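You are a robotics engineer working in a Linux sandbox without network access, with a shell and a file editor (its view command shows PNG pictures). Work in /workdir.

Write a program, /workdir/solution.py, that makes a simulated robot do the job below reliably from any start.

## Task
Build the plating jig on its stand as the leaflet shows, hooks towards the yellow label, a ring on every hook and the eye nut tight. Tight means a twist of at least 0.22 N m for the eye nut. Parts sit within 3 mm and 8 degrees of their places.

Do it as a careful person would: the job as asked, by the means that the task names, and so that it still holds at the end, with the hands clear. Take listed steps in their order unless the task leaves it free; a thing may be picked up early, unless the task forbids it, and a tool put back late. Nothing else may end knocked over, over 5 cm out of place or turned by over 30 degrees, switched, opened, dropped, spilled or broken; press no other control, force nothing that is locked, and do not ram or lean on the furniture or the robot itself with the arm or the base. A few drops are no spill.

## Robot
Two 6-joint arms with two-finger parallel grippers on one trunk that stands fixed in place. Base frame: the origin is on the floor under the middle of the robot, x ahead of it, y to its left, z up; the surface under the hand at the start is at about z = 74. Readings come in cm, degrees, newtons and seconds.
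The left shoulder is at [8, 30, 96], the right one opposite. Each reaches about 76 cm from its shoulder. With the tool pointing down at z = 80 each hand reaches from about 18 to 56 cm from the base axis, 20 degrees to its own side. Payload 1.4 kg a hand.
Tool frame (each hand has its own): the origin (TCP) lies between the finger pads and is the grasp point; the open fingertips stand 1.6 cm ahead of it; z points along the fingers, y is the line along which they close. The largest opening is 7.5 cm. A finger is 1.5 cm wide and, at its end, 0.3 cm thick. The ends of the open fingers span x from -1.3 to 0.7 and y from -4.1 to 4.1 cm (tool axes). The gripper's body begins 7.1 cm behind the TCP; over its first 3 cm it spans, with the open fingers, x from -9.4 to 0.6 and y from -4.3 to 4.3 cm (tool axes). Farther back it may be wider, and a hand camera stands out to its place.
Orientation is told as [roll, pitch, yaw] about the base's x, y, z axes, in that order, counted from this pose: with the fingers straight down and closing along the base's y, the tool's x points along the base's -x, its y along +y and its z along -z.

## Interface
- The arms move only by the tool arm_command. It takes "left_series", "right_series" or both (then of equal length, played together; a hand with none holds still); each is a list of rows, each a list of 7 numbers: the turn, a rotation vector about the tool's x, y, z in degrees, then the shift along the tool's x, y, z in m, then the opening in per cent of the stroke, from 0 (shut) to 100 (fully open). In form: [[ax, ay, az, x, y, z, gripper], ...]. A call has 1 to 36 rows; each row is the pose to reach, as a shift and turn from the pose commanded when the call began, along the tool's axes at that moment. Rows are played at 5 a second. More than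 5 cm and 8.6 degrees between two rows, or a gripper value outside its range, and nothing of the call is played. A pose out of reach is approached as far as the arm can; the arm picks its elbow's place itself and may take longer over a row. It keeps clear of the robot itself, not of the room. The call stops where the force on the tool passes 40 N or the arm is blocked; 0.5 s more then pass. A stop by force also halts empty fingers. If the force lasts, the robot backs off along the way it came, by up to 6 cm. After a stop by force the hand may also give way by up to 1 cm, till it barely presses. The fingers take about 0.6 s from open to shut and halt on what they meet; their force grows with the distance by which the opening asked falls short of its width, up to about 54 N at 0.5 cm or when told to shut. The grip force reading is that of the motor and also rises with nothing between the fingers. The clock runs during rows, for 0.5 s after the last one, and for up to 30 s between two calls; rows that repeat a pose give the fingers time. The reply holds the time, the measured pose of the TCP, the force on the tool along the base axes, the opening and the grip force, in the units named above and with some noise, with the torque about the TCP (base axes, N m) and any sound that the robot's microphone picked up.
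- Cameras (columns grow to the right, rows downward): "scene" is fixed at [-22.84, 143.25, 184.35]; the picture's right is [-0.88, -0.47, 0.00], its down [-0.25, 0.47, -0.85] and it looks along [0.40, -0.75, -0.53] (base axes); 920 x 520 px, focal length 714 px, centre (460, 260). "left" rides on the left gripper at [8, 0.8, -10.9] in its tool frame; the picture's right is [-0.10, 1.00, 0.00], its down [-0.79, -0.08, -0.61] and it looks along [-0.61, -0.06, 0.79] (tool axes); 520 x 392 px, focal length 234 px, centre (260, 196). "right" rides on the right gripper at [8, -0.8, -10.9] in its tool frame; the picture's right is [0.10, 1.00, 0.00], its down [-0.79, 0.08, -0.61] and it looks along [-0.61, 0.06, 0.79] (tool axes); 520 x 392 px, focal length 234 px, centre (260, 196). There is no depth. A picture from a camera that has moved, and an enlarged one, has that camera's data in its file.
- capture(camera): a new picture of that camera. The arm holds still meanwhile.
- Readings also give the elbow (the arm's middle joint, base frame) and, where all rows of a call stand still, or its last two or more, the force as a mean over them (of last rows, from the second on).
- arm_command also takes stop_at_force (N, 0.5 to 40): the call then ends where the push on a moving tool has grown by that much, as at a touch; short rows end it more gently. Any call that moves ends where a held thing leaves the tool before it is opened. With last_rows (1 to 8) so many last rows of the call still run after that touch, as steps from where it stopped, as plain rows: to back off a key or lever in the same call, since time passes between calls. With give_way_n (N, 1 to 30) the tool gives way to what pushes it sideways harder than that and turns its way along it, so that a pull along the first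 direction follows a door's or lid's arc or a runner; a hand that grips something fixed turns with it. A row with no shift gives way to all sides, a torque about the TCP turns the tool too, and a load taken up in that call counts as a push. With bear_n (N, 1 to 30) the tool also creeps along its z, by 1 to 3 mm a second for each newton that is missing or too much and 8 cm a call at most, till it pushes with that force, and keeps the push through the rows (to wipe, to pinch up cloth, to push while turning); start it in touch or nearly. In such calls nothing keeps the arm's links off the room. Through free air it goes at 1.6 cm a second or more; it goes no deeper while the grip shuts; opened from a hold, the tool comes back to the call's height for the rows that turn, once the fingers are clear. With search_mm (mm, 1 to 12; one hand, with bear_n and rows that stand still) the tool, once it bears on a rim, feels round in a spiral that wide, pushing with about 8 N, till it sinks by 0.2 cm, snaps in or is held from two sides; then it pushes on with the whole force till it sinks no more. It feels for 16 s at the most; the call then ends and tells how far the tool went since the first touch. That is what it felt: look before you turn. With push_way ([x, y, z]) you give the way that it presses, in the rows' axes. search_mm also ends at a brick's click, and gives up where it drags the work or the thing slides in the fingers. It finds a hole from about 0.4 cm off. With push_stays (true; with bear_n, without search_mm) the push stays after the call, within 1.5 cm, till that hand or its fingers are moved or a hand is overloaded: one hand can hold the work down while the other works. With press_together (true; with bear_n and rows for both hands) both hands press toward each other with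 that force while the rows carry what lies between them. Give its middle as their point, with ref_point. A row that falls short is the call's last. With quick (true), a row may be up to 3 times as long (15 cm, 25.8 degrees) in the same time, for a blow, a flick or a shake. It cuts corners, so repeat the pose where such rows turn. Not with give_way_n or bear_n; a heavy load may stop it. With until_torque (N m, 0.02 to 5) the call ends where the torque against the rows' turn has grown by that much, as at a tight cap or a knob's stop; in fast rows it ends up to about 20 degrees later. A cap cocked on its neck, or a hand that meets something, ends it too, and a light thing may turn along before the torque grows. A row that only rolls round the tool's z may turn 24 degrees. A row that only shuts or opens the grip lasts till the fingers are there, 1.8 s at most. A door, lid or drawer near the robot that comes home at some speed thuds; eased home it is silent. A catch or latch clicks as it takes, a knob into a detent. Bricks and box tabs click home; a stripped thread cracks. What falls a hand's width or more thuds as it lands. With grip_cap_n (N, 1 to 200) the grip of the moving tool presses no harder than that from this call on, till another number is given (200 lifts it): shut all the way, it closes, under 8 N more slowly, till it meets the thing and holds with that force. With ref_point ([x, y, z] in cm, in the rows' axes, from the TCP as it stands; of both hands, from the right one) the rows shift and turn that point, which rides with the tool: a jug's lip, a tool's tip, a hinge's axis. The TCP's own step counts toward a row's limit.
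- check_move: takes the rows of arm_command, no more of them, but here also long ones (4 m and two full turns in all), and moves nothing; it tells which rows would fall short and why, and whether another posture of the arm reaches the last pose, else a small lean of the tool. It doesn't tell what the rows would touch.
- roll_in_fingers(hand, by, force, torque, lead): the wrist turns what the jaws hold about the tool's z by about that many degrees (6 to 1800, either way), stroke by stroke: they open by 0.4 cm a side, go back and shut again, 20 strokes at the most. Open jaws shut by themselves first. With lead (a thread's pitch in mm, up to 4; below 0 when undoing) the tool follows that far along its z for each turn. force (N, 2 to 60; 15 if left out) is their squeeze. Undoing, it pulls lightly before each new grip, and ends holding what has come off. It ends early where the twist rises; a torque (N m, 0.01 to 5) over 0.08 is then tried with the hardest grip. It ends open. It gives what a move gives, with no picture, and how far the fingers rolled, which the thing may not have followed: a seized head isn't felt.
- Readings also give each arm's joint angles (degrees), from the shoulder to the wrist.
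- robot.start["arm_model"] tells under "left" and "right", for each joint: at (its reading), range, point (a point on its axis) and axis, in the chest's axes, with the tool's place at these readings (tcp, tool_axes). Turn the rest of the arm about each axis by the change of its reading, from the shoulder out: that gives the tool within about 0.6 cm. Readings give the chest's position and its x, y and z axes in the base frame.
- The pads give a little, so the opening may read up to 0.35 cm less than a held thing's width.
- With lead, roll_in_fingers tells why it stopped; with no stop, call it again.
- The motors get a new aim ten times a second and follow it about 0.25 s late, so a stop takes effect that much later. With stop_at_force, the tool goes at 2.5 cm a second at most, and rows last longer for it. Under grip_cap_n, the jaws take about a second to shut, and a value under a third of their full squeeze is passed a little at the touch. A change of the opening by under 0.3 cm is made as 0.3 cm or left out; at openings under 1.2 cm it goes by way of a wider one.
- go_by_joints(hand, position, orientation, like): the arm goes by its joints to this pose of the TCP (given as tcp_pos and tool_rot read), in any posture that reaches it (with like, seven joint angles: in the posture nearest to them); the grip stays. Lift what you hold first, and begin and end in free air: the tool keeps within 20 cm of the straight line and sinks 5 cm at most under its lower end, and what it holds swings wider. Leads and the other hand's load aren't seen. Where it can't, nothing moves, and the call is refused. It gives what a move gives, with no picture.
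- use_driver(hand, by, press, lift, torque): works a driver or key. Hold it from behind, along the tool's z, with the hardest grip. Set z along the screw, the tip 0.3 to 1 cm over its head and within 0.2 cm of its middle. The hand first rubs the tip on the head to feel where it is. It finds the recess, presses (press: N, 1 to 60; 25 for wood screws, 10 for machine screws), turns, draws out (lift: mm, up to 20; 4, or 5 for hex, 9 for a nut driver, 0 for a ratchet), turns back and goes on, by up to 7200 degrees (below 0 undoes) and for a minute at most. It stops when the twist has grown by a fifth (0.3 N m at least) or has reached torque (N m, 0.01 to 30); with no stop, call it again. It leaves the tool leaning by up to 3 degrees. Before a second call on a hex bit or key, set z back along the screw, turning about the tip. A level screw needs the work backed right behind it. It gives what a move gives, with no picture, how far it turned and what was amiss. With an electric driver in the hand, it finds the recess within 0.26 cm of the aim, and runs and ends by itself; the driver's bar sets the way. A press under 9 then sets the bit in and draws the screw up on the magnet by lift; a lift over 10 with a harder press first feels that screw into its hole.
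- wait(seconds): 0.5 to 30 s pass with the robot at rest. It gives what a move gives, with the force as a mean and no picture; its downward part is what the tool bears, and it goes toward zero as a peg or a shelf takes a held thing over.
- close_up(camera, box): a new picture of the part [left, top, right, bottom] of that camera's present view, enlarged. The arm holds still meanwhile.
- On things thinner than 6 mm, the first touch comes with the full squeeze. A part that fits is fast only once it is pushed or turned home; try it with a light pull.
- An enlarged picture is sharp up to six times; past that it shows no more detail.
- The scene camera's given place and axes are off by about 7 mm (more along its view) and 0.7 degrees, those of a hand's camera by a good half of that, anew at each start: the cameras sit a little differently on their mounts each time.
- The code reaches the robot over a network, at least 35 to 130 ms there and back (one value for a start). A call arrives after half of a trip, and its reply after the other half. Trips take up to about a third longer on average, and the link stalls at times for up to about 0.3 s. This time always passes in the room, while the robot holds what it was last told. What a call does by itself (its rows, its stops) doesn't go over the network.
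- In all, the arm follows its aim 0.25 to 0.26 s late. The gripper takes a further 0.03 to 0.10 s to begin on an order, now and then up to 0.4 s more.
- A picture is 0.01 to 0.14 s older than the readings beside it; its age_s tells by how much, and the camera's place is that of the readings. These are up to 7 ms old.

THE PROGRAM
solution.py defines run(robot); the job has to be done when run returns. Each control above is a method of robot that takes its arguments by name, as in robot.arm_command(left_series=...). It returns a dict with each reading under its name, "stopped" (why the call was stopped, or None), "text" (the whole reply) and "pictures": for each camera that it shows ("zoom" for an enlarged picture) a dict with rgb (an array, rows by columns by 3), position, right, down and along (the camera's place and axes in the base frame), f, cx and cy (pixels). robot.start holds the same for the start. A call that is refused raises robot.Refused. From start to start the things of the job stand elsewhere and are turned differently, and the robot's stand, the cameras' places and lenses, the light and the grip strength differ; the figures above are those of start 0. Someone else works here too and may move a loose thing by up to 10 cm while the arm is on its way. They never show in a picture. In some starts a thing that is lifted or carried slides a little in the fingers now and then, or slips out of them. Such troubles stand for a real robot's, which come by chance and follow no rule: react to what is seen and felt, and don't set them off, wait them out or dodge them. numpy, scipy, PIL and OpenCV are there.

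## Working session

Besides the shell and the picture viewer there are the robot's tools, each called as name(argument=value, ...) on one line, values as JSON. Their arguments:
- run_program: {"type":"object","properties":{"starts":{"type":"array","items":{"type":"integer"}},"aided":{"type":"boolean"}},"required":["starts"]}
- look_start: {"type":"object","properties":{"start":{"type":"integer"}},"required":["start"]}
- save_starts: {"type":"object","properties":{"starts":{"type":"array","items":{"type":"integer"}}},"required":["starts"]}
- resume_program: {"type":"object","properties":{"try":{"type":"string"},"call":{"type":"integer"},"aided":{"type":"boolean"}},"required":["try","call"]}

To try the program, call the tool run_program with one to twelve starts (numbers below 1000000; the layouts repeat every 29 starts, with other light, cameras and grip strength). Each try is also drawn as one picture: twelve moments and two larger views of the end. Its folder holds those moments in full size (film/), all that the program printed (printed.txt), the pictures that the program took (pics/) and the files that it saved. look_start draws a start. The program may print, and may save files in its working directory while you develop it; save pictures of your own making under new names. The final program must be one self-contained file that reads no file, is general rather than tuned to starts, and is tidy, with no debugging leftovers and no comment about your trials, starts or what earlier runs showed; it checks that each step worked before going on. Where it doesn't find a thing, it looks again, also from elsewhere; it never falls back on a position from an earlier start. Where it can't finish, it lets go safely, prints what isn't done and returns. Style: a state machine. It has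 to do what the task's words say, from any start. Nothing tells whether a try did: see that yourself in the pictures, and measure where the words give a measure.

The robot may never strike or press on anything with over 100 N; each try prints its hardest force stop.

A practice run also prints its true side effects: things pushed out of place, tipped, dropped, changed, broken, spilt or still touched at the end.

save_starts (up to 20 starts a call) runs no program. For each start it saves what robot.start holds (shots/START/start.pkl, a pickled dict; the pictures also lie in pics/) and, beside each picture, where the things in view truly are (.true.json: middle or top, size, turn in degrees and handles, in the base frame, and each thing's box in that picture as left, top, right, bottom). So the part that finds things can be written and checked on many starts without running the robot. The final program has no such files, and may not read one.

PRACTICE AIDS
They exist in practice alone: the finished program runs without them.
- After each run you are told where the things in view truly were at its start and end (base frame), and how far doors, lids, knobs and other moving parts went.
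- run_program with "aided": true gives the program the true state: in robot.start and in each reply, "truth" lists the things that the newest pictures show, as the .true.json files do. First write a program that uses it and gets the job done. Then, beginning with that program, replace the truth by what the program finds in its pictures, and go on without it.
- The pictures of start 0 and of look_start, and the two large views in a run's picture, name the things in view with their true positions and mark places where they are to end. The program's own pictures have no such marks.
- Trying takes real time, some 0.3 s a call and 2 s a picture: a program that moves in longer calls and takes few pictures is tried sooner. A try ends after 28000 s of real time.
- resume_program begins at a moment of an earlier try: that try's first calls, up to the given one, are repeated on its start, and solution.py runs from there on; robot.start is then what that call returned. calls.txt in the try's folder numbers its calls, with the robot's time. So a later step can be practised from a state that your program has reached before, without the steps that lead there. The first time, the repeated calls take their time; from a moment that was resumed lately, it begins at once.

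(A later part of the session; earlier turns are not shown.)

```bash
cd /workdir; cat src/e_bench.py
```

```text
# ---------------------------------------------------------------- finding things

ON_TABLE = spread(0.7, 0.7, 0, 0, 0, 8.0)
LEVEL = spread(0, 0, 0.04, 0.15, 0.15, 0)
ANYWHERE = spread(4.0, 4.0, 0, 0, 0, 5.0)
FIXED = spread(0.4, 0.4, 0.05, 0.1, 0.1, 0.7)
IN_SLOT = spread(0.15, 0.08, 0.04, 2.0, 5.0, 2.0)
GUESSED = {"rack": spread(0.4, 0.4, 0, 0, 0, 2.5), "leaflet": spread(1.5, 3.0, 0.5, 0.5, 2.0, 5.0),
           "nut": spread(0.7, 0.7, 0, 0, 0, 24.0)}
WANTED = {"stand": 1, "leaflet": 1, "tube": 3, "bar": 3, "nut": 1, "washer": 1, "rack": 1}
LEAST_LIKENESS = {"rack": 0.15, "leaflet": 0.4, **dict.fromkeys(RING_KINDS, 0.5)}
FACING_ROBOT = ("stand", "leaflet", "rack")
PROPPED_UP = spread(0.3, 0.3, 0.4, 8.0, 8.0, 0)
TIP_ALLOWANCE = 0.5
PARKED = np.array([-30.0, -45, 120, 72, 90, 0])


def resting(kind, fallen=False):
    """Poses in which a kind of thing rests on a level at z = 0."""
    flat = [shift(z=0.21) @ turn("y", 90)]
    upright = {"tube": [shift(z=TUBE_LENGTH / 2)], "washer": [shift(z=WASHER_HEIGHT / 2)]}
    toppled = {"tube": [shift(z=1.4) @ turn("x", 90)], "nut": [shift(z=1.2) @ turn("y", 101)],
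               "bar": [shift(z=HUB_HEIGHT) @ turn("x", 180), shift(z=1.4) @ turn("y", 90)]}
    poses = flat if kind in RING_KINDS else upright.get(kind, [np.eye(4)])
    return poses + toppled.get(kind, []) if fallen else poses


def hook_evidence(view, T):
    """How clearly bare metal shows where the hooks of a bar at T would be, and not beside them."""
    points = np.array([[(x, place + aside, z) for place in HOOK_PLACES for x, z in HOOK_PROFILE[1:4]]
                       for aside in (0, -1.0, 1.0)])
    metal = lookup(view.paint_map("steel", 1), view.project(carry(T, points)))
    return np.mean(metal[0] - metal[1:].mean(0))


def unexplained(view, pixels, known):
    """Those of the pixels that look at the table's level, with no known thing in the way."""
    ground = view.on_level(pixels, TABLE)
    pixels = pixels[(ground[:, 0] > 15) & (np.linalg.norm(ground - view.eye, axis=1) < 150)]
    for shape, T in known:
        pixels = pixels[np.isinf(first_hits(view, pixels, shape, T)).all(1)]
    return pixels


class Template:
    """Points on a resting thing that show its paints, and points beside it that should not."""

    steps = (1.0, 0.6, 0.4, 0.25, 0.15, 0)

    def __init__(self, kind, rest):
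        self.kind, self.rest = kind, rest
        parts = [(SHAPES[ring], T) for ring, T in RING_SLOTS[::-1]] if kind == "rack" else [(SHAPES[kind], rest)]
        inner, paints = [], []
        for shape, T in parts:
            for points, paint in shape.pieces:
                count = 1 if paint == "mirror" else int(6 + np.ptp(points, axis=0).max())
                mix = RANDOM.dirichlet(np.full(len(points), 0.12 if count > 1 else 50), count)
                inner += list(carry(T, 0.9 * mix @ points + 0.1 * points.mean(0)))
                paints += ["steel" if paint == "mirror" else paint] * count
            if shape.wire:
                line = carry(T, shape.wire[0][::3])
                line = line[line[:, 2] > 2.6] if kind == "rack" else line
                inner, paints = inner + list(line), paints + [shape.wire[2]] * len(line)
        self.inner, self.paints = np.array(inner), np.array(paints)
        self.source = np.repeat(np.arange(len(inner)), 12)
        room = 0.4 + parts[0][0].slim
        outer = self.inner[self.source] + RANDOM.normal(size=(len(self.source), 3)) * room * [1.5, 1.5, 0.5]
        distance = np.min([shape.distance(carry(inverse(T), outer)) for shape, T in parts], 0)
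        beside = RANDOM.permutation(np.flatnonzero((distance > 0.7 * room) & (outer[:, 2] > 0)))[:len(inner) + 20]
        self.outer, self.source = outer[beside], self.source[beside]

    def likeness(self, view, places):
        """How well the picture matches at each place: x, y and yaw on the table."""
        T = shift(places[:, 0], places[:, 1], TABLE) @ turn("z", places[:, 2])
        inner, outer = view.project(carry(T, self.inner)), view.project(carry(T, self.outer))
        score = np.zeros(len(places))
        for paint in set(self.paints):
            image, own = view.paint_map(paint, 1), self.paints == paint
            weight = 0.25 if paint == "steel" and self.kind == "bar" else 1.0
            seen = (lookup(image, inner[:, own]) * view.inside(inner[:, own], 0)).mean(1)
            score += weight * (seen - lookup(image, outer[:, own[self.source]]).mean(1))
        if self.kind in FACING_ROBOT:
            return score / len(set(self.paints))
        return score * (0.4 + 0.6 * ramp(lookup(view.paint_map("table", 8), outer).mean(1), 0.1, 0.4))

    def seeds(self, view, known):
        """Places that would explain pixels of the first paint."""
        paint = self.paints[0]
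        shown = view.paint_map(paint, 1) > 0.5
        if self.kind not in FACING_ROBOT:
            shown &= view.paint_map(paint, 16) < 0.7
        pixels = unexplained(view, RANDOM.permutation(np.argwhere(shown))[:6000, ::-1] + 0.5, known)
        if len(pixels) < 5:
            return np.zeros((0, 3))
        _, cell, crowd = np.unique(pixels // 12, axis=0, return_inverse=True, return_counts=True)
        chance = (0.1 + lookup(view.paint_map("table", 16), pixels[None])[0]) / crowd[cell.ravel()] ** 0.7
        pixels = RANDOM.choice(pixels, 2500, p=chance / chance.sum())
        anchors = RANDOM.choice(self.inner[self.paints == paint], len(pixels))
        widest = {"stand": 12, "rack": 12, "leaflet": 35}.get(self.kind, 180)
        yaws = RANDOM.uniform(-widest, widest, len(pixels))
        middles = view.on_level(pixels, TABLE + anchors[:, 2:]) - carry(turn("z", yaws), anchors[:, None])[:, 0]
        return np.c_[middles[:, :2], yaws]

    def guesses(self, view, known):
        """Likely poses, best first, where no known thing shows."""
        places, sway = self.seeds(view, known), 40 / SHAPES[self.kind].radius
        for size in self.steps if len(places) else ():
            score = self.likeness(view, places) - (places[:, 0] < 15) - (places[:, 0] > 95)
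            places, score, best = places[np.argsort(-score)], np.sort(score)[::-1], []
            while len(places) and len(best) < 8 and score[0] > 0.15:
                best.append(places[0])
                far = np.linalg.norm(places[:, :2] - places[0, :2], axis=1) > 2.0
                places, score = places[far], score[far]
            if not best:
                return []
            places = np.repeat(best, 80, 0) + RANDOM.normal(size=(80 * len(best), 3)) * size * [1, 1, sway]
            if self.kind == "bar":
                places[::3, 2] += 180
            places = np.vstack([best, places])
            if size == 0:
                good = self.likeness(view, np.array(best)) > LEAST_LIKENESS.get(self.kind, 0.28)
                return [shift(x, y, TABLE) @ turn("z", yaw) @ self.rest for x, y, yaw in np.array(best)[good]]
        return []


class RingTemplate(Template):
    """A lying ring mirrors its surroundings; it is told by the sharp edges on both sides of its wire."""

    steps = (0.2, 0.12, 0.06, 0)

    def __init__(self, kind, rest):
        self.kind, self.rest, self.line = kind, rest, carry(rest, SHAPES[kind].wire[0][::3])

    def seeds(self, view, known):
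        pixels = unexplained(view, block(*(np.arange(12.0, size - 12, 4) for size in view.size), (0,))[:, :2], known)
        middles = view.on_level(pixels, TABLE)[:, :2]
        yaws = range(0, 120, 12) if self.kind == "triangle ring" else [0]
        places = [np.c_[middles, np.full(len(middles), yaw)] for yaw in yaws if len(middles)]
        return np.vstack([np.zeros((0, 3))] + [each[np.argsort(-self.likeness(view, each))[:200]] for each in places])

    def likeness(self, view, places):
        points = carry(shift(places[:, 0], places[:, 1], TABLE) @ turn("z", places[:, 2]), self.line)
        pixels, depth = view.project(points), np.maximum(view.local(points)[..., 2:], 2)
        normals = unit(np.roll(pixels, 1, 1) - np.roll(pixels, -1, 1))[..., ::-1] * [-1, 1]
        half = normals * SHAPES[self.kind].wire[1] * view.focal / depth
        return np.mean([view.inside(rim) / (1 + (view.edge_distance(rim, normals) / 2) ** 2)
                        for rim in (pixels + half, pixels - half)], (0, 2))


class LeafletTemplate(Template):
    """The leaflet is told by its foot: paper above, table before it, and no paper beside it."""

    def __init__(self, kind, rest):
        self.kind, self.rest, lean = kind, rest, turn("y", 30)
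        self.inner = carry(lean, block((0,), np.linspace(-19.5, 19.5, 27), (0.6, 2.0)))
        self.paints = np.full(len(self.inner), "paper")
        self.face = carry(lean, block((0,), (-20, -10, 0, 10, 20), np.linspace(3, 29, 8)))
        self.beside = carry(lean, block((0,), (-23, 23), np.linspace(1, 12, 6)))
        self.before = block((-1.5,), np.linspace(-19.5, 19.5, 27), (0,))

    def likeness(self, view, places):
        T = shift(places[:, 0], places[:, 1], TABLE) @ turn("z", places[:, 2])

        def shown(points, paint):
            pixels = view.project(carry(T, points))
            return lookup(view.paint_map(paint, 4), pixels) * view.inside(pixels, 0)

        foot = shown(self.inner, "paper").reshape(len(T), -1, 2).mean(2) * shown(self.before, "table")
        return foot.mean(1) + 0.4 * (shown(self.face, "paper").mean(1) - shown(self.beside, "paper").mean(1))


@lru_cache(maxsize=None)
def templates(kind, fallen):
    style = RingTemplate if kind in RING_KINDS else LeafletTemplate if kind == "leaflet" else Template
    return [style(kind, rest) for rest in resting(kind, fallen)]


class Bench:
    """The two hands, the things on the table, and looking and moving among them.

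    While a ring changes hands, giver holds the true shapes of the giving arm, so that the other can come close.
    """

    def __init__(self, robot):
        self.belief, self.things, self.giver, self.edges = Belief(), [], [], None
        self.surveyed = False
        self.hands = [Hand(robot, self.belief, side) for side in SIDES]
        self.chest = shift(*robot.start["chest position"]) @ shift(6)
        for hand in self.hands:
            view = View(hand.first_picture, hand.camera, hand.cast)
            self.learn_cast(hand, view)
            self.fit_fingers(hand, view)

    def other(self, hand):
        return self.hands[hand is self.hands[0]]

    def all_of(self, kind):
        return [thing for thing in self.things if thing.kind == kind and not thing.lost]

    def solids(self, *left_out):
        return [(thing.shape, thing.world()) for thing in self.things if not thing.lost and thing not in left_out]

    def hiders(self, *left_out):
        return self.solids(*left_out) + [part for hand in self.hands for part in hand.parts()]

    def known(self, fallen):
        """Shapes that explain what a picture shows; a fallen part may lie on the rack or on the stand's plate."""
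        stands, racks = (self.all_of(kind) * fallen for kind in ("stand", "rack"))
        return self.hiders(*stands, *racks) + [(POST, stand.world()) for stand in stands]

    # ------------------------------------------------------------ looking

    def learn_cast(self, hand, view):
        seen, cast = colour_cast(view)
        if seen > hand.wood_seen:
            hand.wood_seen, hand.cast, view.cast, view.maps = seen, cast, cast, {}

    def fit_fingers(self, hand, view):
        shape, T = hand.parts()[0]
        fit = Fit(view, shape, T, self.solids(), self.belief.relative(hand.tool, hand.camera, T[:3, 3])[1])
        if fit.quality > 0.7 and fit.surprise < 25:
            self.belief.absorb(hand.tool, hand.camera, fit)

    def trial(self, view, thing):
        view.refresh()
        T = thing.world()
        return Fit(view, thing.shape, T, self.hiders(thing), self.belief.relative(thing, view.frame, T[:3, 3])[1])

    def fit(self, view, thing, least=0.5, fewest=14):
        """Fits a thing in a picture, with its slack if need be, and takes a good fit in.

        Returns whether the fit was good, or None if too little of the thing shows.
        """
        saved = self.belief.covariance.copy()
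        for share in (0, 1):
            thing.stir(share)
            for hand in self.hands:
                self.belief.loosen(hand.tool, hand.wobble() * 3 * share * (view.frame is hand.camera))
            thing.last_fit = fit = self.trial(view, thing)
            if fit.count >= fewest and fit.quality > max(least, 0.6 * (thing.kind in RING_KINDS)) and fit.surprise < 20:
                for frame in (thing, thing.parent):
                    if getattr(frame, "guessed", False):
                        self.belief.loosen(frame, in_own_axes(ANYWHERE, pose(frame.T[:3, :3], (0, 0, 0))))
                        frame.guessed = False
                self.belief.absorb(thing, view.frame, fit)
                return True
        self.belief.covariance = saved
        return False if fit.count >= fewest else None

    def zoom_box(self, hand, points, margin):
        """The part of a hand's picture that holds the points with a margin in cm; None if that is all of it."""
        view = View(hand.first_picture, hand.camera, hand.cast)
        pixels = view.project(points)
        pad = margin * view.focal / np.maximum(view.local(points)[:, 2:], 5)
        low, high = np.clip((pixels - pad).min(0), 0, view.size), np.clip((pixels + pad).max(0), 0, view.size)
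        size = view.size * max(((high - low) / view.size).max(), 1 / 5)
        corner = np.clip((low + high - size) / 2, 0, view.size - size)
        return None if size[0] > 0.85 * view.size[0] else np.r_[corner, corner + size].round().astype(int).tolist()

    def look(self, hand, things, points=None, margin=1.2):
        """One enlarged picture of the things (or of these points), and for each whether it was there."""
        if points is None:
            points = np.vstack([thing.corners() for thing in things])
        view = hand.picture(self.zoom_box(hand, points, margin))
        return [self.fit(view, thing) for thing in things]

    def missing(self):
        counts = dict(WANTED, **{kind: 4 for kind in RING_KINDS if self.all_of("rack")})
        return [kind for kind, count in counts.items() if len(self.all_of(kind)) < count]

    def scan(self, hand, points, fallen):
        """A wide picture refits what is known and is searched for what is missing; rings need a closer one."""
        wide = hand.picture()
        self.learn_cast(hand, wide)
        for thing in self.all_of("stand") + self.all_of("bar") + self.all_of("tube"):
            thing.stir(0.15)
            self.fit(wide, thing, 0.7, 40)
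        for kind in self.missing():
            view = hand.picture(self.zoom_box(hand, points, 9.0)) if kind in RING_KINDS else wide
            for template in templates(kind, fallen):
                view.refresh()
                guesses = template.guesses(view, self.known(fallen)) if kind in self.missing() else []
                for seen in [inverse(view.camera) @ T for T in guesses[:5]]:
                    if kind in self.missing():
                        self.try_guess(hand, view, template, hand.camera.world() @ seen, fallen)

    def try_guess(self, hand, view, template, T, fallen):
        """Accepts a guessed thing if its outline fits, also in an enlarged picture, and if it has room."""
        view.refresh()
        kind, rest = template.kind, template.rest
        ground = T @ inverse(rest)
        levels = TABLE + np.array([0, RACK_FLOOR, PLATE_TOP, RACK_TOP] if fallen else [0])
        places = [shift(*view.on_level(view.project(ground[:3, 3]), level)) @ turn("z", azimuth_of(ground[:, 0])) @ rest
                  for level in levels]
        T = next((place for place in places if not self.crowded(kind, place)), None)
        if T is None:
            return
        propped = T is not places[0]
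        doubt, slack = (in_own_axes(each + propped * PROPPED_UP, rest)
                        for each in (LEVEL + GUESSED.get(kind, ON_TABLE), ON_TABLE))
        saved, known = self.belief.snapshot(), list(self.things)
        twins = [thing for thing in self.all_of(kind) if thing.parent is None and apart(thing.world(), T)[0] < 4]
        thing = twins[0] if twins else Thing(self.belief, kind, None, T, doubt)
        thing.put(None, T, doubt, FIXED if kind in FACING_ROBOT else slack)
        thing.guessed, thing.propped = True, propped
        self.things += [] if twins else [thing]
        found = self.confirm_rack(hand, thing) if kind == "rack" else self.confirm(hand, view, thing)
        if not found or (not propped and self.crowded(kind, thing.world(), thing)):
            self.things = known
            self.belief.restore(saved)

    def crowded(self, kind, T, *left_out):
        """Whether a thing at T would stand in another."""
        balls = np.array([[0, 0, 0.3, 0.8]]) if kind in FACING_ROBOT else load_balls(kind)
        return any((shape.distance(carry(inverse(place) @ T, balls[:, :3])) - balls[:, 3]).min() < -0.3
                   for shape, place in self.solids(*left_out))

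    def confirm(self, hand, view, thing):
        view.refresh()
        T = thing.world()
        if thing.kind in FACING_ROBOT:
            return self.fit(view, thing, 0.65, 60)
        shown, whole = (len(outline(view, thing.shape, T, others, 2.0)[0]) for others in (self.hiders(thing), []))
        if shown < 0.7 * whole or view.inside(view.project(carry(T, thing.shape.corners)), 0).mean() < 0.8:
            return False
        if whole > 100 and self.trial(view, thing).quality < 0.45:
            return False
        view = hand.picture(self.zoom_box(hand, carry(T, thing.shape.corners), 1.2))
        if thing.kind == "bar":
            seen = self.trial(view, thing).pose
            lead = hook_evidence(view, seen) - hook_evidence(view, seen @ turn("z", 180))
            if abs(lead) < 0.15:
                return False
            thing.T = T @ turn("z", 180 * (lead < 0))
        return self.fit(view, thing, 0.62)

    def confirm_rack(self, hand, rack):
        rings = [Thing(self.belief, kind, rack, slot, IN_SLOT) for kind, slot in RING_SLOTS[::-1]]
        self.things += rings
        seen = self.look(hand, rings)
        return all(seen[:4]) and sum(map(bool, seen)) >= 9

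    # ------------------------------------------------------------ keeping clear

    def clearance(self, hand, joints, opening=None, left_out=(), loaded=False, alone=False):
        """Least room, up to 3 cm, round arm and hand (and load, if asked) at each set of joint angles."""
        frames = hand.frames(np.atleast_2d(joints))
        balls = hand_balls(hand.sign)
        if loaded and hand.load is not None:
            carried = load_balls(hand.load.kind)
            balls = np.vstack([balls, np.c_[carry(hand.load.T, carried[:, :3]), carried[:, 3:]]])
        opening = np.reshape(max(hand.width, hand.opening) if opening is None else opening, (-1, 1, 1))
        centres = carry(frames[-1], balls[:, :3]) + opening / 2 * balls[:, 5:] * frames[-1][:, None, :3, 1]
        centres = np.concatenate([centres] + [carry(frames[k], part[:, :3]) for k, part in ARM_BALLS.items()], 1)
        sizes = np.vstack([balls[:, 3:5]] + [part[:, 3:5] for part in ARM_BALLS.values()]).sum(1)
        radii = np.broadcast_to(sizes, centres.shape[:2])
        room = np.minimum(centres[..., 2] - TABLE - radii + TIP_ALLOWANCE * (sizes < 0.25), 3.0)
        low, high = centres.min((0, 1)) - 9, centres.max((0, 1)) + 9
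        still = self.solids(hand.load, *left_out) + [(CHEST, self.chest)] + self.unknown_space()
        for (shape, T), reach in [(each, radii) for each in still] + [(each, radii + 0.6) for each in self.giver]:
            corners = carry(T, shape.corners)
            if np.all(corners.max(0) > low) and np.all(corners.min(0) < high):
                local = carry(inverse(T), centres)
                near = (np.abs(local - shape.middle) - shape.corners[-1] + shape.middle).max(-1) < reach + room
                if near.any():
                    room[near] = np.minimum(room[near], shape.distance(local[near]) - reach[near])
        if not (alone or self.giver):
            theirs = self.other(hand).bulk()
            gaps = (cdist(centres.reshape(-1, 3), theirs[:, :3]) - theirs[:, 3]).min(1)
            room = np.minimum(room, gaps.reshape(room.shape) - radii)
        return room.min(1)

    def unknown_space(self):
        """Room that may hold tall things which have not been found yet."""
        depth = 41 if not self.all_of("stand") else 58 if not self.all_of("leaflet") else None
        fog = [] if depth is None else [(FOG, shift(depth, 0, TABLE))]
        return [] if self.surveyed else fog + [(MIST, shift(z=TABLE))]

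    def route(self, hand, goal, margin=1.5):
        """Waypoints in joint angles to the goal: the shortest free way on a random map."""
        def room(joints):
            return self.clearance(hand, joints, loaded=True)

        ends = np.array([hand.joints, goal])
        at_ends = room(ends)

        def free(a, b):
            way = np.linspace(a, b, int(np.abs(b - a) @ [1, 1, 0.8, 0.5, 0.4, 0.25] / 1.2) + 2)
            needed = np.minimum((at_ends - 0.15 + 0.08 * cdist(way, ends)).min(1), margin)
            return np.all(room(way) >= needed)

        if free(*ends):
            return ends[1:]
        for width in (12, 20, 35, 50):
            nodes = ends[0] + RANDOM.uniform(-0.1, 1.1, (120, 1)).clip(0, 1) * (ends[1] - ends[0])
            nodes += width * (RANDOM.normal(size=(120, 6)) * RANDOM.uniform(0.4, 1.2, (120, 1)) - [0, 0.5, 0, 0, 0, 0])
            reachable = hand.solve(hand.frames(nodes)[-1])[1] > 3
            nodes = np.vstack([ends, nodes[reachable & (np.abs(nodes[:, 0]) < 100) & (nodes[:, 2] > 25)]])
            nodes = nodes[(room(nodes) > margin + 0.5) | (np.arange(len(nodes)) < 2)]
            lengths = cdist(*[nodes * [1, 1, 0.8, 0.6, 0.6, 0.4]] * 2) + 10
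            lengths[0, 1] = lengths[1, 0] = 0
            checked = set()
            for _ in range(80):
                total, before = shortest_path(lengths, indices=1, return_predecessors=True)
                if np.isinf(total[0]):
                    break
                way = [0]
                while way[-1] != 1:
                    way.append(before[way[-1]])
                for a, b in zip(way, way[1:]):
                    if (a, b) not in checked and not free(nodes[a], nodes[b]):
                        lengths[a, b] = lengths[b, a] = 0
                        break
                    checked.add((a, b))
                else:
                    return nodes[way[1:]]
        return None

    def make_room(self, hand, poses):
        """Parks the other hand if it is in the way at any of these tool poses."""
        joints = hand.solve(np.asarray(poses))[0]
        if np.any(self.clearance(hand, joints, loaded=True) < self.clearance(hand, joints, loaded=True, alone=True)):
            self.park(self.other(hand))

    def travel(self, hand, T, insist=True):
        """Takes a hand to T through free air; if it insists, the other hand gives way."""
        hand.anchor()
        goal, spare = hand.solve(T)
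        if spare < 0:
            raise Trouble("a pose is out of reach")
        path = self.route(hand, goal)
        if path is None and insist and not self.giver:
            self.park(self.other(hand))
            path = self.route(hand, goal)
        if path is None:
            raise Trouble("there is no free way")
        if not hand.follow(path, 1.0 if hand.load is None else 0.8):
            raise Trouble(f"the arm was stopped: {hand.reply['stopped']}")

    def park(self, hand):
        if np.abs(PARKED - hand.joints).max() > 5:
            self.travel(hand, hand.frames(PARKED)[-1], insist=False)

    def go_and_see(self, hand, points, distances, elevations, azimuths=None, left_out=(), alone=False):
        """Takes a camera to the nearest free place from which the points show; says whether there is one."""
        count, target = 400, points.mean(0)
        if azimuths is None:
            azimuths = azimuth_of(target - hand.origin[:3, 3]) + np.array([-50, 50])
        limits = np.array([azimuths, elevations, distances], float)
        azimuth, elevation, distance = RANDOM.uniform(*limits.T, (count, 3)).T
        eyes = target - (turn("z", azimuth) @ turn("y", elevation))[:, :3, 0] * distance[:, None]
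        poses = shift(*eyes.T) @ pointing(azimuth, 68 - elevation) @ shift(*-hand.camera.T[:3, 3])
        blockers = self.solids(*left_out) + ([] if alone else self.other(hand).parts())

        def shows(eye, shapes):
            depths = [shape.depths(carry(inverse(T), eye), (points - eye) @ T[:3, :3]).min(1) for shape, T in shapes]
            return np.mean(np.min(depths + [np.ones(len(points))], 0) > 0.97) > 0.7

        view = View(hand.first_picture, hand.camera, hand.cast)
        sight = target - view.eye
        now = azimuth_of(sight), -math.degrees(math.asin(unit(sight)[2])), np.linalg.norm(sight)
        if (np.all(np.abs(now - limits.mean(1)) < np.ptp(limits, axis=1) / 2 + 3) and view.local(target)[2] > 0
                and view.inside(view.project(points), 30).all() and shows(view.eye, blockers + hand.parts())):
            return True
        joints, spare = hand.solve(poses)
        usable = np.flatnonzero(spare > 5)
        usable = usable[np.argsort(np.abs(joints[usable] - hand.joints).max(1))][:100]
        for k in usable[self.clearance(hand, joints[usable], alone=alone) > 2.5] if len(usable) else []:
            if shows(eyes[k], blockers):
                try:
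                    if alone:
                        self.make_room(hand, [poses[k]])
                    self.travel(hand, poses[k], insist=alone)
                except Trouble as trouble:
                    print(f"going to look: {trouble}")
                    return False
                return True
        return False
```

```bash
cd /workdir; cat src/f_plan.py
```

```text
# ---------------------------------------------------------------- grasps, places and plans

STAND_OFF, GAPE, LET_GO, LIFT = 4.0, 2.0, 1.3, 3.0
WIDE_GAPE, NUT_PILOT = 5.4, 0.65
NUT_SEAT = STUD_FOOT + WASHER_HEIGHT
Hold = namedtuple("Hold", "pose width cost lifts shallow", defaults=(True, False))
Plan = namedtuple("Plan", "hand thing grasp hold berth")


def hold(point, azimuth, pitch, spot, width, cost=0.0, lifts=True):
    """A grasp, in the thing's frame, that brings a spot (x, z) of the tool to the point."""
    return Hold(shift(*point) @ pointing(azimuth, pitch) @ shift(-spot[0], 0, -spot[1]), width, cost, lifts)


def low_tip(pitch):
    """The spot of the fingertip that comes nearest to the table."""
    return 0.6 * min(pitch / 30, 1), 1.6


def bar_holds():
    """By the hub from the hooks' side, to build with; by the hub otherwise, to turn; by an arm or hook, to drag."""
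    holds = [hold((-0.55 * side, 0, 0.25 + 1.17 * math.sin(math.radians(pitch))), 90 - 90 * side, pitch,
                  (-0.55, 1.6), 2.8, 0.2) for side in (1, -1) for pitch in (30, 44, 47, 50, 53)]
    for azimuth in (90, -90):
        holds += [hold((0, 0, 0.3), azimuth, pitch, low_tip(pitch), 2.8) for pitch in (0, 15, 30, 45)]
        holds += [hold((0, y, 0.3), azimuth, pitch, low_tip(pitch), 1.04, 0.5, False)
                  for y in (-9.5, -6.5, 6.5, 9.5) for pitch in (15, 30, 45)]
    return holds + [hold((-2.6, y, 0.05), 0, pitch, low_tip(pitch), 0.56, 1.0, False)
                    for y in HOOK_PLACES for pitch in (35, 50)]


def nut_holds():
    """By the eye, flat or across; by the collar, for a nut that has toppled."""
    holds = [hold((0, 0, EYE_CENTRE), azimuth, pitch, (0, 0.2), width, cost)
             for azimuth, width, cost in ((90, 0.7, 0), (0, 3.4, 1.5)) for pitch in (25, 40, 48, 54, 57)]
    return holds + [hold((0, 0, 0.9), azimuth, pitch, (0, 1.1), 2.4, 2.5)
                    for azimuth in (0, 90) for pitch in (52, 58, 64)]


def ring_holds(kind):
    """Pinches of the wire: skewed about it, leaning along it, and more or less deep between the fingers."""
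    line, thickness, _ = SHAPES[kind].wire
    places = (-0.7, 0, 0.7) if kind == "triangle ring" else (0,)
    upright = itertools.product(places, range(-45, 46, 15), range(-60, 61, 20), (0.75, 1.0))
    skewed = itertools.product((0,), (-90, -75, -60, 60, 75, 90), (-45, -25, 0, 25, 45), (0.9, 1.35))
    holds = []
    for along, twist, lean, depth in itertools.chain(upright, skewed):
        T = (turn("x", 180) @ shift(0, along, -line[:, 2].min()) @ turn("y", twist) @ pointing(90, lean)
             @ shift(0.1, 0, -depth))
        if hand_shape(2 * thickness + 0.35).distance(carry(inverse(T), line)).min() > thickness - 0.02:
            cost = (twist / 60) ** 2 + (lean / 110) ** 2 + 1.2 * (depth - 0.75)
            holds.append(Hold(T, 2 * thickness, cost, shallow=depth > 1.2))
    return holds


HOLDS = {
    "tube": [hold((0, 0, z), 0, pitch, (0, 0.9), 2.8) for pitch in (0, 25, 45, 52, 58, 64) for z in (1.0, 1.5)],
    "bar": bar_holds(),
    "washer": [hold((0, 0, -WASHER_HEIGHT / 2), 0, pitch, low_tip(pitch), 2.8, pitch / 100)
               for pitch in (0, 20, 35, 42, 50, 55)],
    "nut": nut_holds(),
    **{kind: ring_holds(kind) for kind in RING_KINDS},
}


@lru_cache(maxsize=None)
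def symmetries(kind):
    """Turns after which a thing looks the same."""
    if kind in RING_KINDS:
        spins, flip = turn("x", np.arange(0, 360, 120 if kind == "triangle ring" else 15)), turn("z", 180)
    elif kind in ("tube", "washer"):
        spins, flip = turn("z", np.arange(0, 360, 12)), turn("x", 180)
    else:
        return turn("z", [0, 180] if kind == "nut" else [0])
    return np.concatenate([spins, spins @ flip])


class Berth:
    """A place for a thing on an anchor (None: the table), the poses that will do there, and the way in.

    The way is a list of moves of the goal in the anchor's frame, from the stand-off to where the hand lets go.
    """

    def __init__(self, kind, anchor, rest, way, slack):
        self.kind, self.anchor, self.rest, self.way, self.slack = kind, anchor, rest, way, slack
        self.goals, self.costs, self.thing = rest @ symmetries(kind), 0.0, None

    def base(self):
        return np.eye(4) if self.anchor is None else self.anchor.world()

    def place(self):
        return self.base() @ self.rest


class PostBerth(Berth):
    """A place on the post, at a level above the table; entry is the rise at which the part clears the stud."""

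    def __init__(self, kind, stand, level):
        self.entry = STUD_TOP - level
        way = shift(z=np.r_[self.entry + 1.8, np.linspace(self.entry, 0, int(self.entry / 5) + 2)])
        super().__init__(kind, stand, shift(z=level - SHAPES[kind].corners[0, 2]), way,
                         spread(0.05, 0.05, 0.1, 1.5, 1.5, 2.5))
        if kind == "nut":
            self.goals, self.slack = self.rest @ turn("z", np.arange(0, 360, 5)), spread(0.03, 0.03, 0.2, 0.7, 0.7, 15)


class HookBerth(Berth):
    """A ring's place on a hook; the ring may come in swung a little about the hook's dip."""

    def __init__(self, kind, bar, place):
        line, thickness, _ = SHAPES[kind].wire
        drop = 2.0 if kind == "triangle ring" else math.sqrt((line[0, 1] - thickness) ** 2 - 0.28 ** 2)
        way = shift([-3.3, -2.0, -1.1, 0, 0], 0, [drop + 0.72, drop + 0.72, drop + 0.68, drop + 0.1, 0.2])
        self.dip, swings = shift(DIP_X, place, DIP_Z), np.array([0, -7, 7, -14, 14])
        super().__init__(kind, bar, self.dip @ shift(z=-drop), way, spread(0.25, 0.1, 0.08, 4, 3, 8))
        self.goals = ((self.dip @ turn("y", swings) @ shift(z=-drop))[:, None] @ symmetries(kind)).reshape(-1, 4, 4)
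        self.costs = np.repeat((swings / 11) ** 2, len(symmetries(kind)))


def post_berths(stand):
    """The places on the post, from the bottom up; the nut's is where it starts on the thread."""
    berths, level = [], PLATE_TOP
    for kind in ("tube", "bar") * 3 + ("washer",):
        berths.append(PostBerth(kind, stand, level))
        level += np.ptp(SHAPES[kind].corners[:, 2])
    return berths + [PostBerth("nut", stand, STUD_TOP - NUT_PILOT)]


def table_berth(kind, rest, way=shift(z=[LIFT, 0.05])):
    return Berth(kind, None, rest, way, in_own_axes(ON_TABLE + LEVEL, pose(rest[:3, :3], (0, 0, 0))))


def lift_for(thing):
    """How far a thing is raised once it is gripped."""
    return {"hand": 0.0, "bar": 0.5}.get(thing.support(), LIFT)


class Planner:
    """Rates grasps by the joints' spare travel and the room round the hand; below zero means impossible.

    With a whim above zero the holds are rated partly by chance, so that a step that failed is tried another way.
    """

    def __init__(self, bench):
        self.bench, self.whim = bench, 0.0

    def rate(self, hand, stages, costs, left_out=()):
        """Score of each candidate; a stage holds their tool poses and openings at one moment."""
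        least_spare, least_room = (3, 0.2) if hand.load is None else (1, 0.05)
        alive, spare, joints = np.flatnonzero(np.isfinite(costs)), np.full(len(costs), 25.0), []
        for tools, _ in stages:
            joints.append(np.zeros((len(costs), 6)))
            joints[-1][alive], left = hand.solve(tools[alive])
            spare[alive] = np.minimum(spare[alive], left)
            alive = alive[spare[alive] > least_spare]
        ease = 15 + 1.5 * np.sqrt(np.maximum(spare, 0) / 25) - costs
        alive = alive[np.argsort(-ease[alive] + RANDOM.uniform(0, 1, len(alive)))][:700]
        room = np.full(len(costs), 1.5)
        for (_, openings), angles in zip(stages, joints):
            if len(alive):
                found = self.bench.clearance(hand, angles[alive], openings[alive], left_out, alone=True)
                room[alive] = np.minimum(room[alive], found)
                alive = alive[room[alive] > least_room]
        score = np.full(len(costs), -np.inf)
        score[alive] = ease[alive] + 1.2 * np.log(room[alive])
        return score

    def picks(self, hand, thing, T, wanted=True, dragging=False):
        """For each hold, the score of the best way to take the thing at T, and that grasp."""
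        holds = HOLDS[thing.kind]
        grasps = symmetries(thing.kind) @ np.array([hold.pose for hold in holds])[:, None]
        tools = (shift(z=0.4 * thing.propped) @ T @ grasps).reshape(-1, 4, 4)
        apt = np.array([(hold.lifts or dragging) and (thing.parent is None or not hold.shallow) for hold in holds])
        costs = [hold.cost for hold in holds] + RANDOM.uniform(0, self.whim, len(holds))
        costs, widths = (np.repeat(each, grasps.shape[1])
                         for each in (np.where(apt & wanted, costs, np.inf), [hold.width for hold in holds]))
        stages = [(tools @ shift(z=-STAND_OFF * share), widths + GAPE) for share in (0, 0.5, 1)]
        stages.append((shift(z=0 if dragging else lift_for(thing)) @ tools, widths))
        score = self.rate(hand, stages, costs, [thing]).reshape(len(holds), -1)
        return score.max(1), grasps[np.arange(len(holds)), score.argmax(1)]

    def places(self, hand, berth, holds, wanted=True, left_out=()):
        """For each hold, the score of the best way into the berth, and that goal."""
        goals = (berth.goals @ np.array([hold.pose for hold in holds])[:, None]).reshape(-1, 4, 4)
        widths = np.repeat([hold.width for hold in holds], len(berth.goals))
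        costs = np.where(wanted, np.zeros(len(holds)), np.inf)[:, None] + berth.costs + np.zeros(len(berth.goals))
        way = berth.base() @ berth.way
        last = way[-1] @ goals
        stages = [(last, widths + LET_GO)] + [(move @ goals, widths) for move in way[:-1]]
        stages.append((last @ shift(z=-STAND_OFF), widths + LET_GO))
        score = self.rate(hand, stages, costs.ravel(), left_out).reshape(len(holds), -1)
        return score.max(1), berth.goals[score.argmax(1)]

    def deliver(self, hand, berths):
        """The best of the berths for what a hand holds, and the goal there; None if it can reach none."""
        held = [hand.hold._replace(pose=inverse(hand.load.T))]
        options = [(*self.places(hand, berth, held), berth) for berth in berths]
        options = [(score[0], berth, goals[0]) for score, goals, berth in options if score[0] > 0]
        return max(options, key=lambda option: option[0])[1:] if options else None

    def plan(self, things, berths):
        """A plan that takes one of the things to one of the berths, or a step nearer to that."""
        ways = [partial(self.direct, things, berths)] if things else []
        if berths[0].kind in RING_KINDS:
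            ways += [partial(self.fetch, thing, berths[0]) for thing in things]
        else:
            ways += [partial(self.relay, thing, berths[0]) for thing in things]
            ways += [partial(self.drag, thing) for thing in things if thing.kind == "bar"]
        return next(filter(None, (way() for way in ways)), None)

    def direct(self, things, berths):
        """A plan that takes one of the things to one of the berths and leaves good plans for the other berths."""
        holds = HOLDS[berths[0].kind]
        scores, plans = np.full((len(berths), max(len(things), len(berths))), -100.0), {}
        for hand in self.bench.hands:
            picks = [self.picks(hand, thing, thing.world()) for thing in things]
            wanted = np.any([np.isfinite(score) for score, _ in picks], 0)
            for row, berth in enumerate(berths if wanted.any() else []):
                placing = self.places(hand, berth, holds, wanted, things if len(things) == 1 else ())[0]
                for column, (picking, grasps) in enumerate(picks):
                    best = np.argmax(picking + placing)
                    if picking[best] + placing[best] > scores[row, column]:
                        scores[row, column] = picking[best] + placing[best]
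                        plans[row, column] = Plan(hand, things[column], grasps[best], holds[best], berth)
        pairs = [pair for pair in zip(*linear_sum_assignment(-scores)) if pair in plans]
        return plans[max(pairs, key=scores.__getitem__)] if pairs else None

    def fetch(self, thing, berth):
        """A plan that takes the thing with the best hold there is, whether or not that suits the berth."""
        options = [(*self.picks(hand, thing, thing.world()), hand) for hand in self.bench.hands]
        score, grasps, hand = max(options, key=lambda option: option[0].max())
        best = score.argmax()
        return Plan(hand, thing, grasps[best], HOLDS[thing.kind][best], berth) if score[best] > 0 else None

    def handover(self, giver, berths):
        """Joint angles at which a hand best holds out its ring, and the plan of the hand that takes it."""
        bench, ring, taker = self.bench, giver.load, self.bench.other(giver)
        holds = HOLDS[ring.kind]
        ends = np.array([self.places(taker, berth, holds, left_out=[ring])[0] for berth in berths])
        lows, highs = (32, -10, TABLE + 12, -30, 20, -100), (48, 10, TABLE + 30, 100, 100, 100)
        x, y, z, inward, pitch, roll = RANDOM.uniform(lows, highs, (600, 6)).T
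        joints, spare = giver.solve(shift(x, y, z) @ pointing(-giver.sign * inward, pitch, roll))
        joints = joints[spare > 12]
        joints, options = joints[bench.clearance(giver, joints, loaded=True, alone=True) > 2.5], []
        for count, angles in enumerate(joints[:40]):
            bench.giver = giver.parts(angles) + [(CAMERA, giver.frames(angles)[-1])]
            onward = ends.max(0) if count < 25 and np.isfinite(ends).any() else np.zeros(len(holds))
            picking, grasps = self.picks(taker, ring, giver.frames(angles)[-1] @ ring.T, np.isfinite(onward))
            best = np.argmax(picking + onward)
            plan = Plan(taker, ring, grasps[best], holds[best], berths[ends[:, best].argmax()])
            options += [(picking[best] + onward[best], angles, plan)] if picking[best] > 0 else []
            if len(options) >= 6:
                break
        bench.giver = []
        return max(options, key=lambda option: option[0])[1:] if options else None

    def swing(self, nut):
        """The hand, pitch and middle azimuth that best allow a quarter turn round the nut's eye."""
        eye, options = carry(nut.world(), (0, 0, EYE_CENTRE)), []
        pitches, asides = (grid.ravel() for grid in np.meshgrid(np.arange(35, 76, 5), np.arange(-20, 21, 10)))
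        for hand in self.bench.hands:
            middles = asides + azimuth_of(eye - hand.origin[:3, 3])
            stages = [(shift(*eye) @ pointing(middles + aside, pitches), np.full(len(pitches), WIDE_GAPE))
                      for aside in (-50, 0, 50)]
            score = self.rate(hand, stages, np.abs(pitches - 55) / 100, [nut])
            options.append((score.max(), hand, pitches[score.argmax()], middles[score.argmax()]))
        return max(options, key=lambda option: option[0])[1:]

    def free_spots(self, thing, count, rest=None):
        """Resting poses with room round them, on the part of the table where the parts were seen."""
        rest, balls, edges = resting(thing.kind)[0] if rest is None else rest, load_balls(thing.kind), self.bench.edges
        places = RANDOM.uniform([25, -35, -180], [65, 65, 180], (60 * count, 3))
        places = places[np.argsort(np.linalg.norm(places[:, :2] - thing.world()[:2, 3], axis=1)
                                   * RANDOM.uniform(0.3, 1, len(places)))]
        spots = shift(*places[:, :2].T, TABLE) @ turn("z", places[:, 2]) @ rest
        points = carry(spots, balls[:, :3])
        room = 4 - (points[..., :2] @ edges[:, :2].T + edges[:, 2]).max(2)
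        for shape, T in self.bench.solids(thing):
            room = np.minimum(room, shape.distance(carry(inverse(T), points).reshape(-1, 3)).reshape(room.shape))
        return spots[(room - balls[:, 3]).min(1) > 3.0][:count]

    def aside(self, hand):
        """A berth on the table for what a hand holds: in its resting pose if that can be, else as it is held."""
        thing, balls = hand.load, load_balls(hand.load.kind)
        tilted = pose(thing.world()[:3, :3], (0, 0, 0))
        as_held = shift(z=(balls[:, 3] - carry(tilted, balls[:, :3])[:, 2]).max()) @ tilted
        for rest in (None, as_held):
            for spot in self.free_spots(thing, 60, rest):
                berth = table_berth(thing.kind, spot)
                if self.deliver(hand, [berth]):
                    return berth
        return None

    def relay(self, thing, berth):
        """A plan that sets the thing down where a hand can then take it to the berth."""
        holds, hands = HOLDS[thing.kind], self.bench.hands
        picks = [self.picks(hand, thing, thing.world()) for hand in hands]
        ends = [self.places(hand, berth, holds, left_out=[thing])[0] for hand in hands]
        if not (np.isfinite(ends).any() and np.isfinite([score for score, _ in picks]).any()):
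            return None
        options = []
        for spot in self.free_spots(thing, 150):
            onward = max((self.picks(hand, thing, spot, np.isfinite(end))[0] + end).max()
                         for hand, end in zip(hands, ends))
            for hand, (picking, grasps) in zip(hands, picks) if onward > 0 else []:
                stop = table_berth(thing.kind, spot)
                total = picking + self.places(hand, stop, holds, np.isfinite(picking), [thing])[0]
                best = total.argmax()
                if total[best] > 0:
                    options.append((onward + total[best], Plan(hand, thing, grasps[best], holds[best], stop)))
            if len(options) >= 6:
                break
        return max(options, key=lambda option: option[0])[1] if options else None

    def drag(self, thing):
        """A plan that pulls a far thing along the table towards the robot."""
        holds, T, balls = HOLDS[thing.kind], thing.world(), load_balls(thing.kind)
        for length, aside, hand in itertools.product((12, 7, 4), (0, 25, -25), self.bench.hands):
            picking, grasps = self.picks(hand, thing, T, dragging=True)
            pull = length * turn("z", azimuth_of(hand.origin[:3, 3] - T[:3, 3]) + aside)[:3, 0]
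            stop = table_berth(thing.kind, shift(*pull) @ T, shift(*np.outer(-pull, [0.6, 0.3, 0])))
            swept = carry(stop.way @ stop.rest, balls[:, :3]).reshape(-1, 3)
            if min(shape.distance(carry(inverse(place), swept)).min() for shape, place in self.bench.solids(thing)) > 2:
                total = picking + self.places(hand, stop, holds, np.isfinite(picking), [thing])[0]
                if total.max() > 0:
                    return Plan(hand, thing, grasps[total.argmax()], holds[total.argmax()]._replace(lifts=False), stop)
        return None
```

```bash
cd /workdir; sed -n 1,300p src/g_job.py
```

```text
# ---------------------------------------------------------------- the job

FIRST_LOOKOUTS = ((52, 15), (52, 45), (52, -10))
LOOKOUTS = ((-17, 5), (-15, 35), (8, 33), (0, 0), (-15, -26), (2, -28), (10, -10), (-22, -8), (12, 14), (-5, 20))
AROUND = ((0, 0), (-10, 0), (0, 14), (0, -14), (10, 0))
IN_GRIP = spread(0.12, 0.03, 0.12, 1.0, 2.0, 1.0)
RING_IN_GRIP = spread(0.15, 0.04, 0.15, 5.0, 4.0, 3.0)
SLIDING = spread(0.4, 0.05, 0.4, 5.0, 10.0, 4.0)
DROPPED_IN_SLOT = spread(0.15, 1.2, 0.04, 2.0, 5.0, 2.0)
ASKEW = 6.5
THREAD_LEAD, FULL_TWIST, ENOUGH_TWIST = 0.16, 0.35, 0.3
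PATIENCE, MOST_STEPS = 9, 700


class Builder:
    """The state machine: each state does its step, checks it and returns the next state."""

    def __init__(self, robot):
        self.bench = Bench(robot)
        self.planner = Planner(self.bench)
        self.berths, self.given_up, self.inspected = [], [], False
        self.plan, self.goal, self.escape = None, None, []
        self.troubles = self.searches = 0
        self.swing, self.wound, self.undoing, self.idle_twists = None, 0.0, False, [0.1]

    def run(self):
        state = self.survey
        for _ in range(MOST_STEPS):
            try:
                state = state()
            except (Trouble, np.linalg.LinAlgError) as trouble:
                print(f"{state.__name__}: {trouble}")
                self.troubles += 1
                state = self.recover if self.troubles < 2 * PATIENCE else None
            if state is None:
                break
        self.finish()

    # ------------------------------------------------------------ finding

    def near_stand(self, offset):
        return self.bench.all_of("stand")[0].world()[:2, 3] + offset

    def scan_spot(self, spot, fallen):
        """Scans a part of the table with a hand that can see it."""
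        bench, (x, y) = self.bench, spot
        points = block((x - 4, x + 4), (y - 4, y + 4), (TABLE + 1,))
        for hand in bench.hands[::1 if y > 5 else -1]:
            bench.park(bench.other(hand))
            if bench.go_and_see(hand, points, (28, 40) if fallen else (38, 52), (40, 75) if x > 45 else (58, 80),
                                left_out=bench.things, alone=True):
                bench.scan(hand, points, fallen)
                return

    def survey(self):
        bench = self.bench
        for hand in bench.hands:
            if hand.pose()[2, 3] < TABLE + 20:
                hand.line(shift(-8, 0, 14) @ hand.pose(), 1.0)
                bench.park(hand)
        for spot in FIRST_LOOKOUTS * 3:
            if not bench.all_of("stand"):
                self.scan_spot(spot + 2 * RANDOM.normal(size=2), False)
        for count, offset in enumerate(LOOKOUTS * 3 * len(bench.all_of("stand"))):
            if count < 5 or bench.missing():
                self.scan_spot(self.near_stand(offset) + RANDOM.normal(size=2) * count / 8, False)
        return self.begin if bench.all_of("stand") and bench.all_of("leaflet") else None

    def begin(self):
        corners = np.vstack([carry(T, shape.corners) for shape, T in self.bench.solids()])
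        self.bench.surveyed, self.bench.edges = True, ConvexHull(corners[:, :2]).equations
        self.berths = post_berths(self.bench.all_of("stand")[0])
        return self.choose

    def seek(self, thing):
        """Looks at a thing from up to three sides, with empty hands; says whether it is where it should be."""
        bench, things = self.bench, [thing.parent, thing] if thing.support() in ("stand", "bar") else [thing]
        for elevations, aside in (((12, 42), 0), ((40, 70), 25), ((20, 55), -25)):
            points = thing.corners()
            for hand in bench.hands[::1 if points[0, 1] > 5 else -1]:
                azimuths = azimuth_of(points[0] - hand.origin[:3, 3]) / 2 + aside + np.array([-25, 25])
                if bench.go_and_see(hand, points, (22, 36), elevations, azimuths, [thing.parent, thing], alone=True):
                    if bench.look(hand, things, points, 2.5)[-1]:
                        return True
                    break
        return False

    def dropped_in(self, thing):
        """Looks whether a lost part has dropped into a berth, or a slot of the rack, right below it."""
        slots = [Berth(kind, rack, slot, None, DROPPED_IN_SLOT)
                 for kind, slot in RING_SLOTS for rack in self.bench.all_of("rack")]
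        last_seen = thing.world()
        for berth in self.next_berths() + slots:
            off = np.abs(berth.place() - last_seen)[:2, 3]
            if berth.kind == thing.kind and off[0] < 2.2 and off[1] < 3.5:
                thing.put(berth.anchor, berth.rest, berth.slack)
                if self.seek(thing):
                    if berth not in slots:
                        self.fill(berth, thing)
                    return
        thing.lose(last_seen)

    def search(self):
        """Looks for parts that have moved or fallen: where they were last, round there, then all over the table."""
        bench = self.bench
        self.searches += 1
        lost = [thing for thing in bench.things if thing.lost and not thing.sought]
        for thing in lost:
            self.dropped_in(thing)
            thing.sought = True
        kinds = {thing.kind for thing in lost} or set(bench.missing())
        spots = [thing.world()[:2, 3] + offset for thing in lost for offset in AROUND]
        for spot in spots + [self.near_stand(offset) for offset in LOOKOUTS]:
            if kinds.intersection(bench.missing()):
                self.scan_spot(spot + self.searches * RANDOM.normal(size=2), True)
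        for berth in self.berths:
            if berth.thing is not None and berth.thing.lost and berth.kind not in bench.missing():
                berth.thing = None
        return self.choose

    # ------------------------------------------------------------ choosing

    def next_berths(self):
        """The empty berths of the leaflet's next step."""
        empty = [berth for berth in self.berths if berth.thing is None and berth not in self.given_up]
        return [berth for berth in empty if berth is empty[0] or berth.kind == empty[0].kind in RING_KINDS]

    def loose(self, kind):
        placed = [berth.thing for berth in self.berths]
        return [thing for thing in self.bench.all_of(kind) if thing not in placed and not thing.tries["given up"]]

    def choose(self):
        berths = self.next_berths()
        if any(thing.lost and not thing.sought for thing in self.bench.things):
            return self.search
        if not berths:
            return None if self.inspected else self.inspect
        things = sorted(self.loose(berths[0].kind), key=lambda thing: thing.world()[0, 3])
        if not things and self.searches < 2:
            return self.search
        if self.troubles >= PATIENCE:
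            return self.give_up
        if things and things[0].kind == "nut" and things[0].support() == "stand":
            return self.face_nut
        self.planner.whim = np.clip(0.5 * (self.troubles - 1), 0, 2)
        self.plan = self.planner.plan(things, berths)
        if self.plan is None:
            self.troubles += PATIENCE // 3
        return self.choose if self.plan is None else self.reach

    def give_up(self):
        """Goes on without one ring; without a part of the stack nothing more can be built."""
        berths = self.next_berths()
        self.given_up += berths[:1] if berths[0].kind in RING_KINDS else self.berths
        if self.plan is not None and self.plan.thing.kind == berths[0].kind:
            self.plan.thing.tries["given up"] += 1
        self.troubles = 0
        return self.choose

    # ------------------------------------------------------------ picking

    def reach(self):
        """Brings the open hand before the part and looks whether that is still as planned."""
        bench, (hand, thing, grasp, hold, _) = self.bench, self.plan
        hand.opening, planned = hold.width + GAPE, thing.world() @ grasp
        bench.make_room(hand, planned @ shift(z=[-STAND_OFF, 0]))
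        bench.travel(hand, planned @ shift(z=-STAND_OFF))
        thing.stir(0.3)
        if not bench.look(hand, [thing])[0]:
            if thing.support() == "table" or thing.support() != "hand" and not self.seek(thing):
                thing.lose(thing.world())
            raise Trouble(f"the {thing.kind} does not show before the hand")
        distance, angle = apart(planned, thing.world() @ grasp)
        if distance > 1.2 or angle > 12:
            raise Trouble(f"the {thing.kind} is not as it was seen")
        return self.grasp

    def grasp(self):
        hand, thing, grasp, hold, _ = self.plan
        self.escape = [hand.pose()]
        hand.line(thing.world() @ grasp @ shift(z=-1.5), 0.4)
        self.bench.look(hand, [thing])
        T = thing.world() @ grasp
        hand.line(T, 0.2, free=False)
        back = unit(-T[:3, 2] + [0, 0, 0.5 * (thing.support() == "table")])
        hand.settle(T, 1.2 * back, np.array([0.2, 0.2, 0.2]))
        if np.linalg.norm(hand.miss(T)) > 0.6:
            raise Trouble(f"the fingers did not get round the {thing.kind}")
        error = step_of(inverse(hand.pose()) @ thing.world() @ grasp)
        if not max(hold.width - 0.5, 0.1) < hand.grip(0, 4) < hold.width + 0.4:
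            raise Trouble(f"the {thing.kind} is not between the fingers")
        held, support, lift = nudge(error * [1, 0, 1, 0, 1, 0]) @ inverse(grasp), thing.support(), lift_for(thing)
        thing.put(hand.tool, held, in_own_axes(RING_IN_GRIP if thing.kind in RING_KINDS else IN_GRIP, held),
                  in_own_axes(SLIDING, held))
        hand.load, hand.hold, self.escape = thing, hold, []
        if support == "hand":
            return self.part_hands
        if not hold.lifts:
            return self.pull
        if support == "bar":
            return self.straighten
        hand.line(shift(z=lift) @ hand.pose(), 0.3)
        self.bench.look(hand, [thing])
        return self.bring

    def pull(self):
        self.goal = self.plan.berth.rest
        self.plan.hand.line(self.way_in()[-1], 0.25, free=False)
        return self.release

    def offer(self):
        """Holds a ring out for the other hand, which takes it in a way that suits a hook."""
        bench, (giver, ring, *_) = self.bench, self.plan
        ring.tries["offered"] += 1
        self.troubles += ring.tries["offered"] > 2
        found = self.planner.handover(giver, self.next_berths()) if ring.tries["offered"] % 5 else None
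        if found is None:
            return self.put_aside
        joints, plan = found
        bench.park(plan.hand)
        bench.travel(giver, giver.frames(joints)[-1])
        ring.stir(0.15)
        bench.look(giver, [ring])
        self.plan, bench.giver = plan, giver.parts() + [(CAMERA, giver.pose())]
        return self.reach

    def part_hands(self):
        taker, giver = self.plan.hand, self.bench.other(self.plan.hand)
        giver.load, self.bench.giver = None, []
        giver.grip(giver.hold.width + LET_GO, 3)
        giver.line(giver.pose() @ shift(z=-2 * STAND_OFF), 0.3)
        self.bench.park(giver)
        self.bench.look(taker, [taker.load])
        return self.bring

    # ------------------------------------------------------------ placing

    def way_in(self):
        """The tool's poses on the way into the berth, by the newest beliefs."""
        return self.plan.berth.base() @ self.plan.berth.way @ self.goal @ inverse(self.plan.thing.T)

    def bring(self):
        """Carries the part to where the way into a berth begins."""
        hand, thing, _, _, berth = self.plan
        berths = [each for each in self.next_berths() if each.kind == thing.kind and self.troubles < PATIENCE]
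        found = self.planner.deliver(hand, [berth] if berth.anchor is None else berths)
        if found is None:
            return self.offer if thing.kind in RING_KINDS and berths else self.put_aside
        berth, self.goal = found
        self.plan = self.plan._replace(berth=berth)
        self.bench.make_room(hand, self.way_in()[:1])
        self.bench.travel(hand, self.way_in()[0])
        if berth.anchor is None:
            return self.set_down
        return self.hang if thing.kind in RING_KINDS else self.thread

    def watchers(self, points, azimuths, elevations):
        """The free hand, if it can be brought to see the points, and the working one."""
        hand, thing, _, _, berth = self.plan
        other = self.bench.other(hand)
        placed = self.bench.go_and_see(other, points, (22, 36), elevations, azimuths, [berth.anchor, thing])
        return [other, hand] if placed else [hand]

    def watch_stud(self):
        """Looks at the stud and the part over it; says whether both showed."""
        hand, thing, _, _, berth = self.plan
        azimuths = np.sort(azimuth_of(hand.pose()[:, 2]) + hand.sign * np.array([50, 105]))
        points = carry(berth.base(), block((-0.7, 0.7), (-0.7, 0.7), (STUD_TOP - 2.5, STUD_TOP + 3)))
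        watchers = self.watchers(points, azimuths, (8, 35))[::-1]
        return np.array([self.bench.look(each, [berth.anchor, thing], points) for each in watchers], bool).any(0).all()

    def thread(self):
        """Brings the part over the stud, then lowers it down the post."""
        hand, thing, _, _, berth = self.plan
        berth.anchor.stir(0.2)
        thing.stir(0.15)
        if not self.watch_stud():
            raise Trouble(f"the {thing.kind} does not show over the stud")
        tolerance = {"tube": 0.25, "bar": 0.15}.get(thing.kind, 0.08)
        for _ in range(3):
            T = self.on_post(berth.entry + 0.6)
            hand.line(T, 0.15)
            hand.settle(T, (0, 0, 1.2), np.array([tolerance, tolerance, 0.45]))
            self.watch_stud()
            if np.linalg.norm(hand.miss(self.on_post(0))[:2]) < 1.5 * tolerance:
                break
        self.escape = [self.way_in()[0]]
        if thing.kind == "nut":
            berth.rest, self.wound, self.undoing = self.goal, 0.0, False
            self.lower(-0.25, 0.08, 0.5)
            return self.release
        self.lower(berth.entry - 1.0, 0.08, 0.6)
        self.bench.make_room(hand, self.way_in())
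        if berth.entry > 3.4:
            self.lower(berth.entry - 3.4, 0.12, 0.7)
        for rise in berth.way[2:-1, 2, 3]:
            self.lower(rise, 0.35, 1.5)
        self.lower(0, 0.3, 0.4)
```

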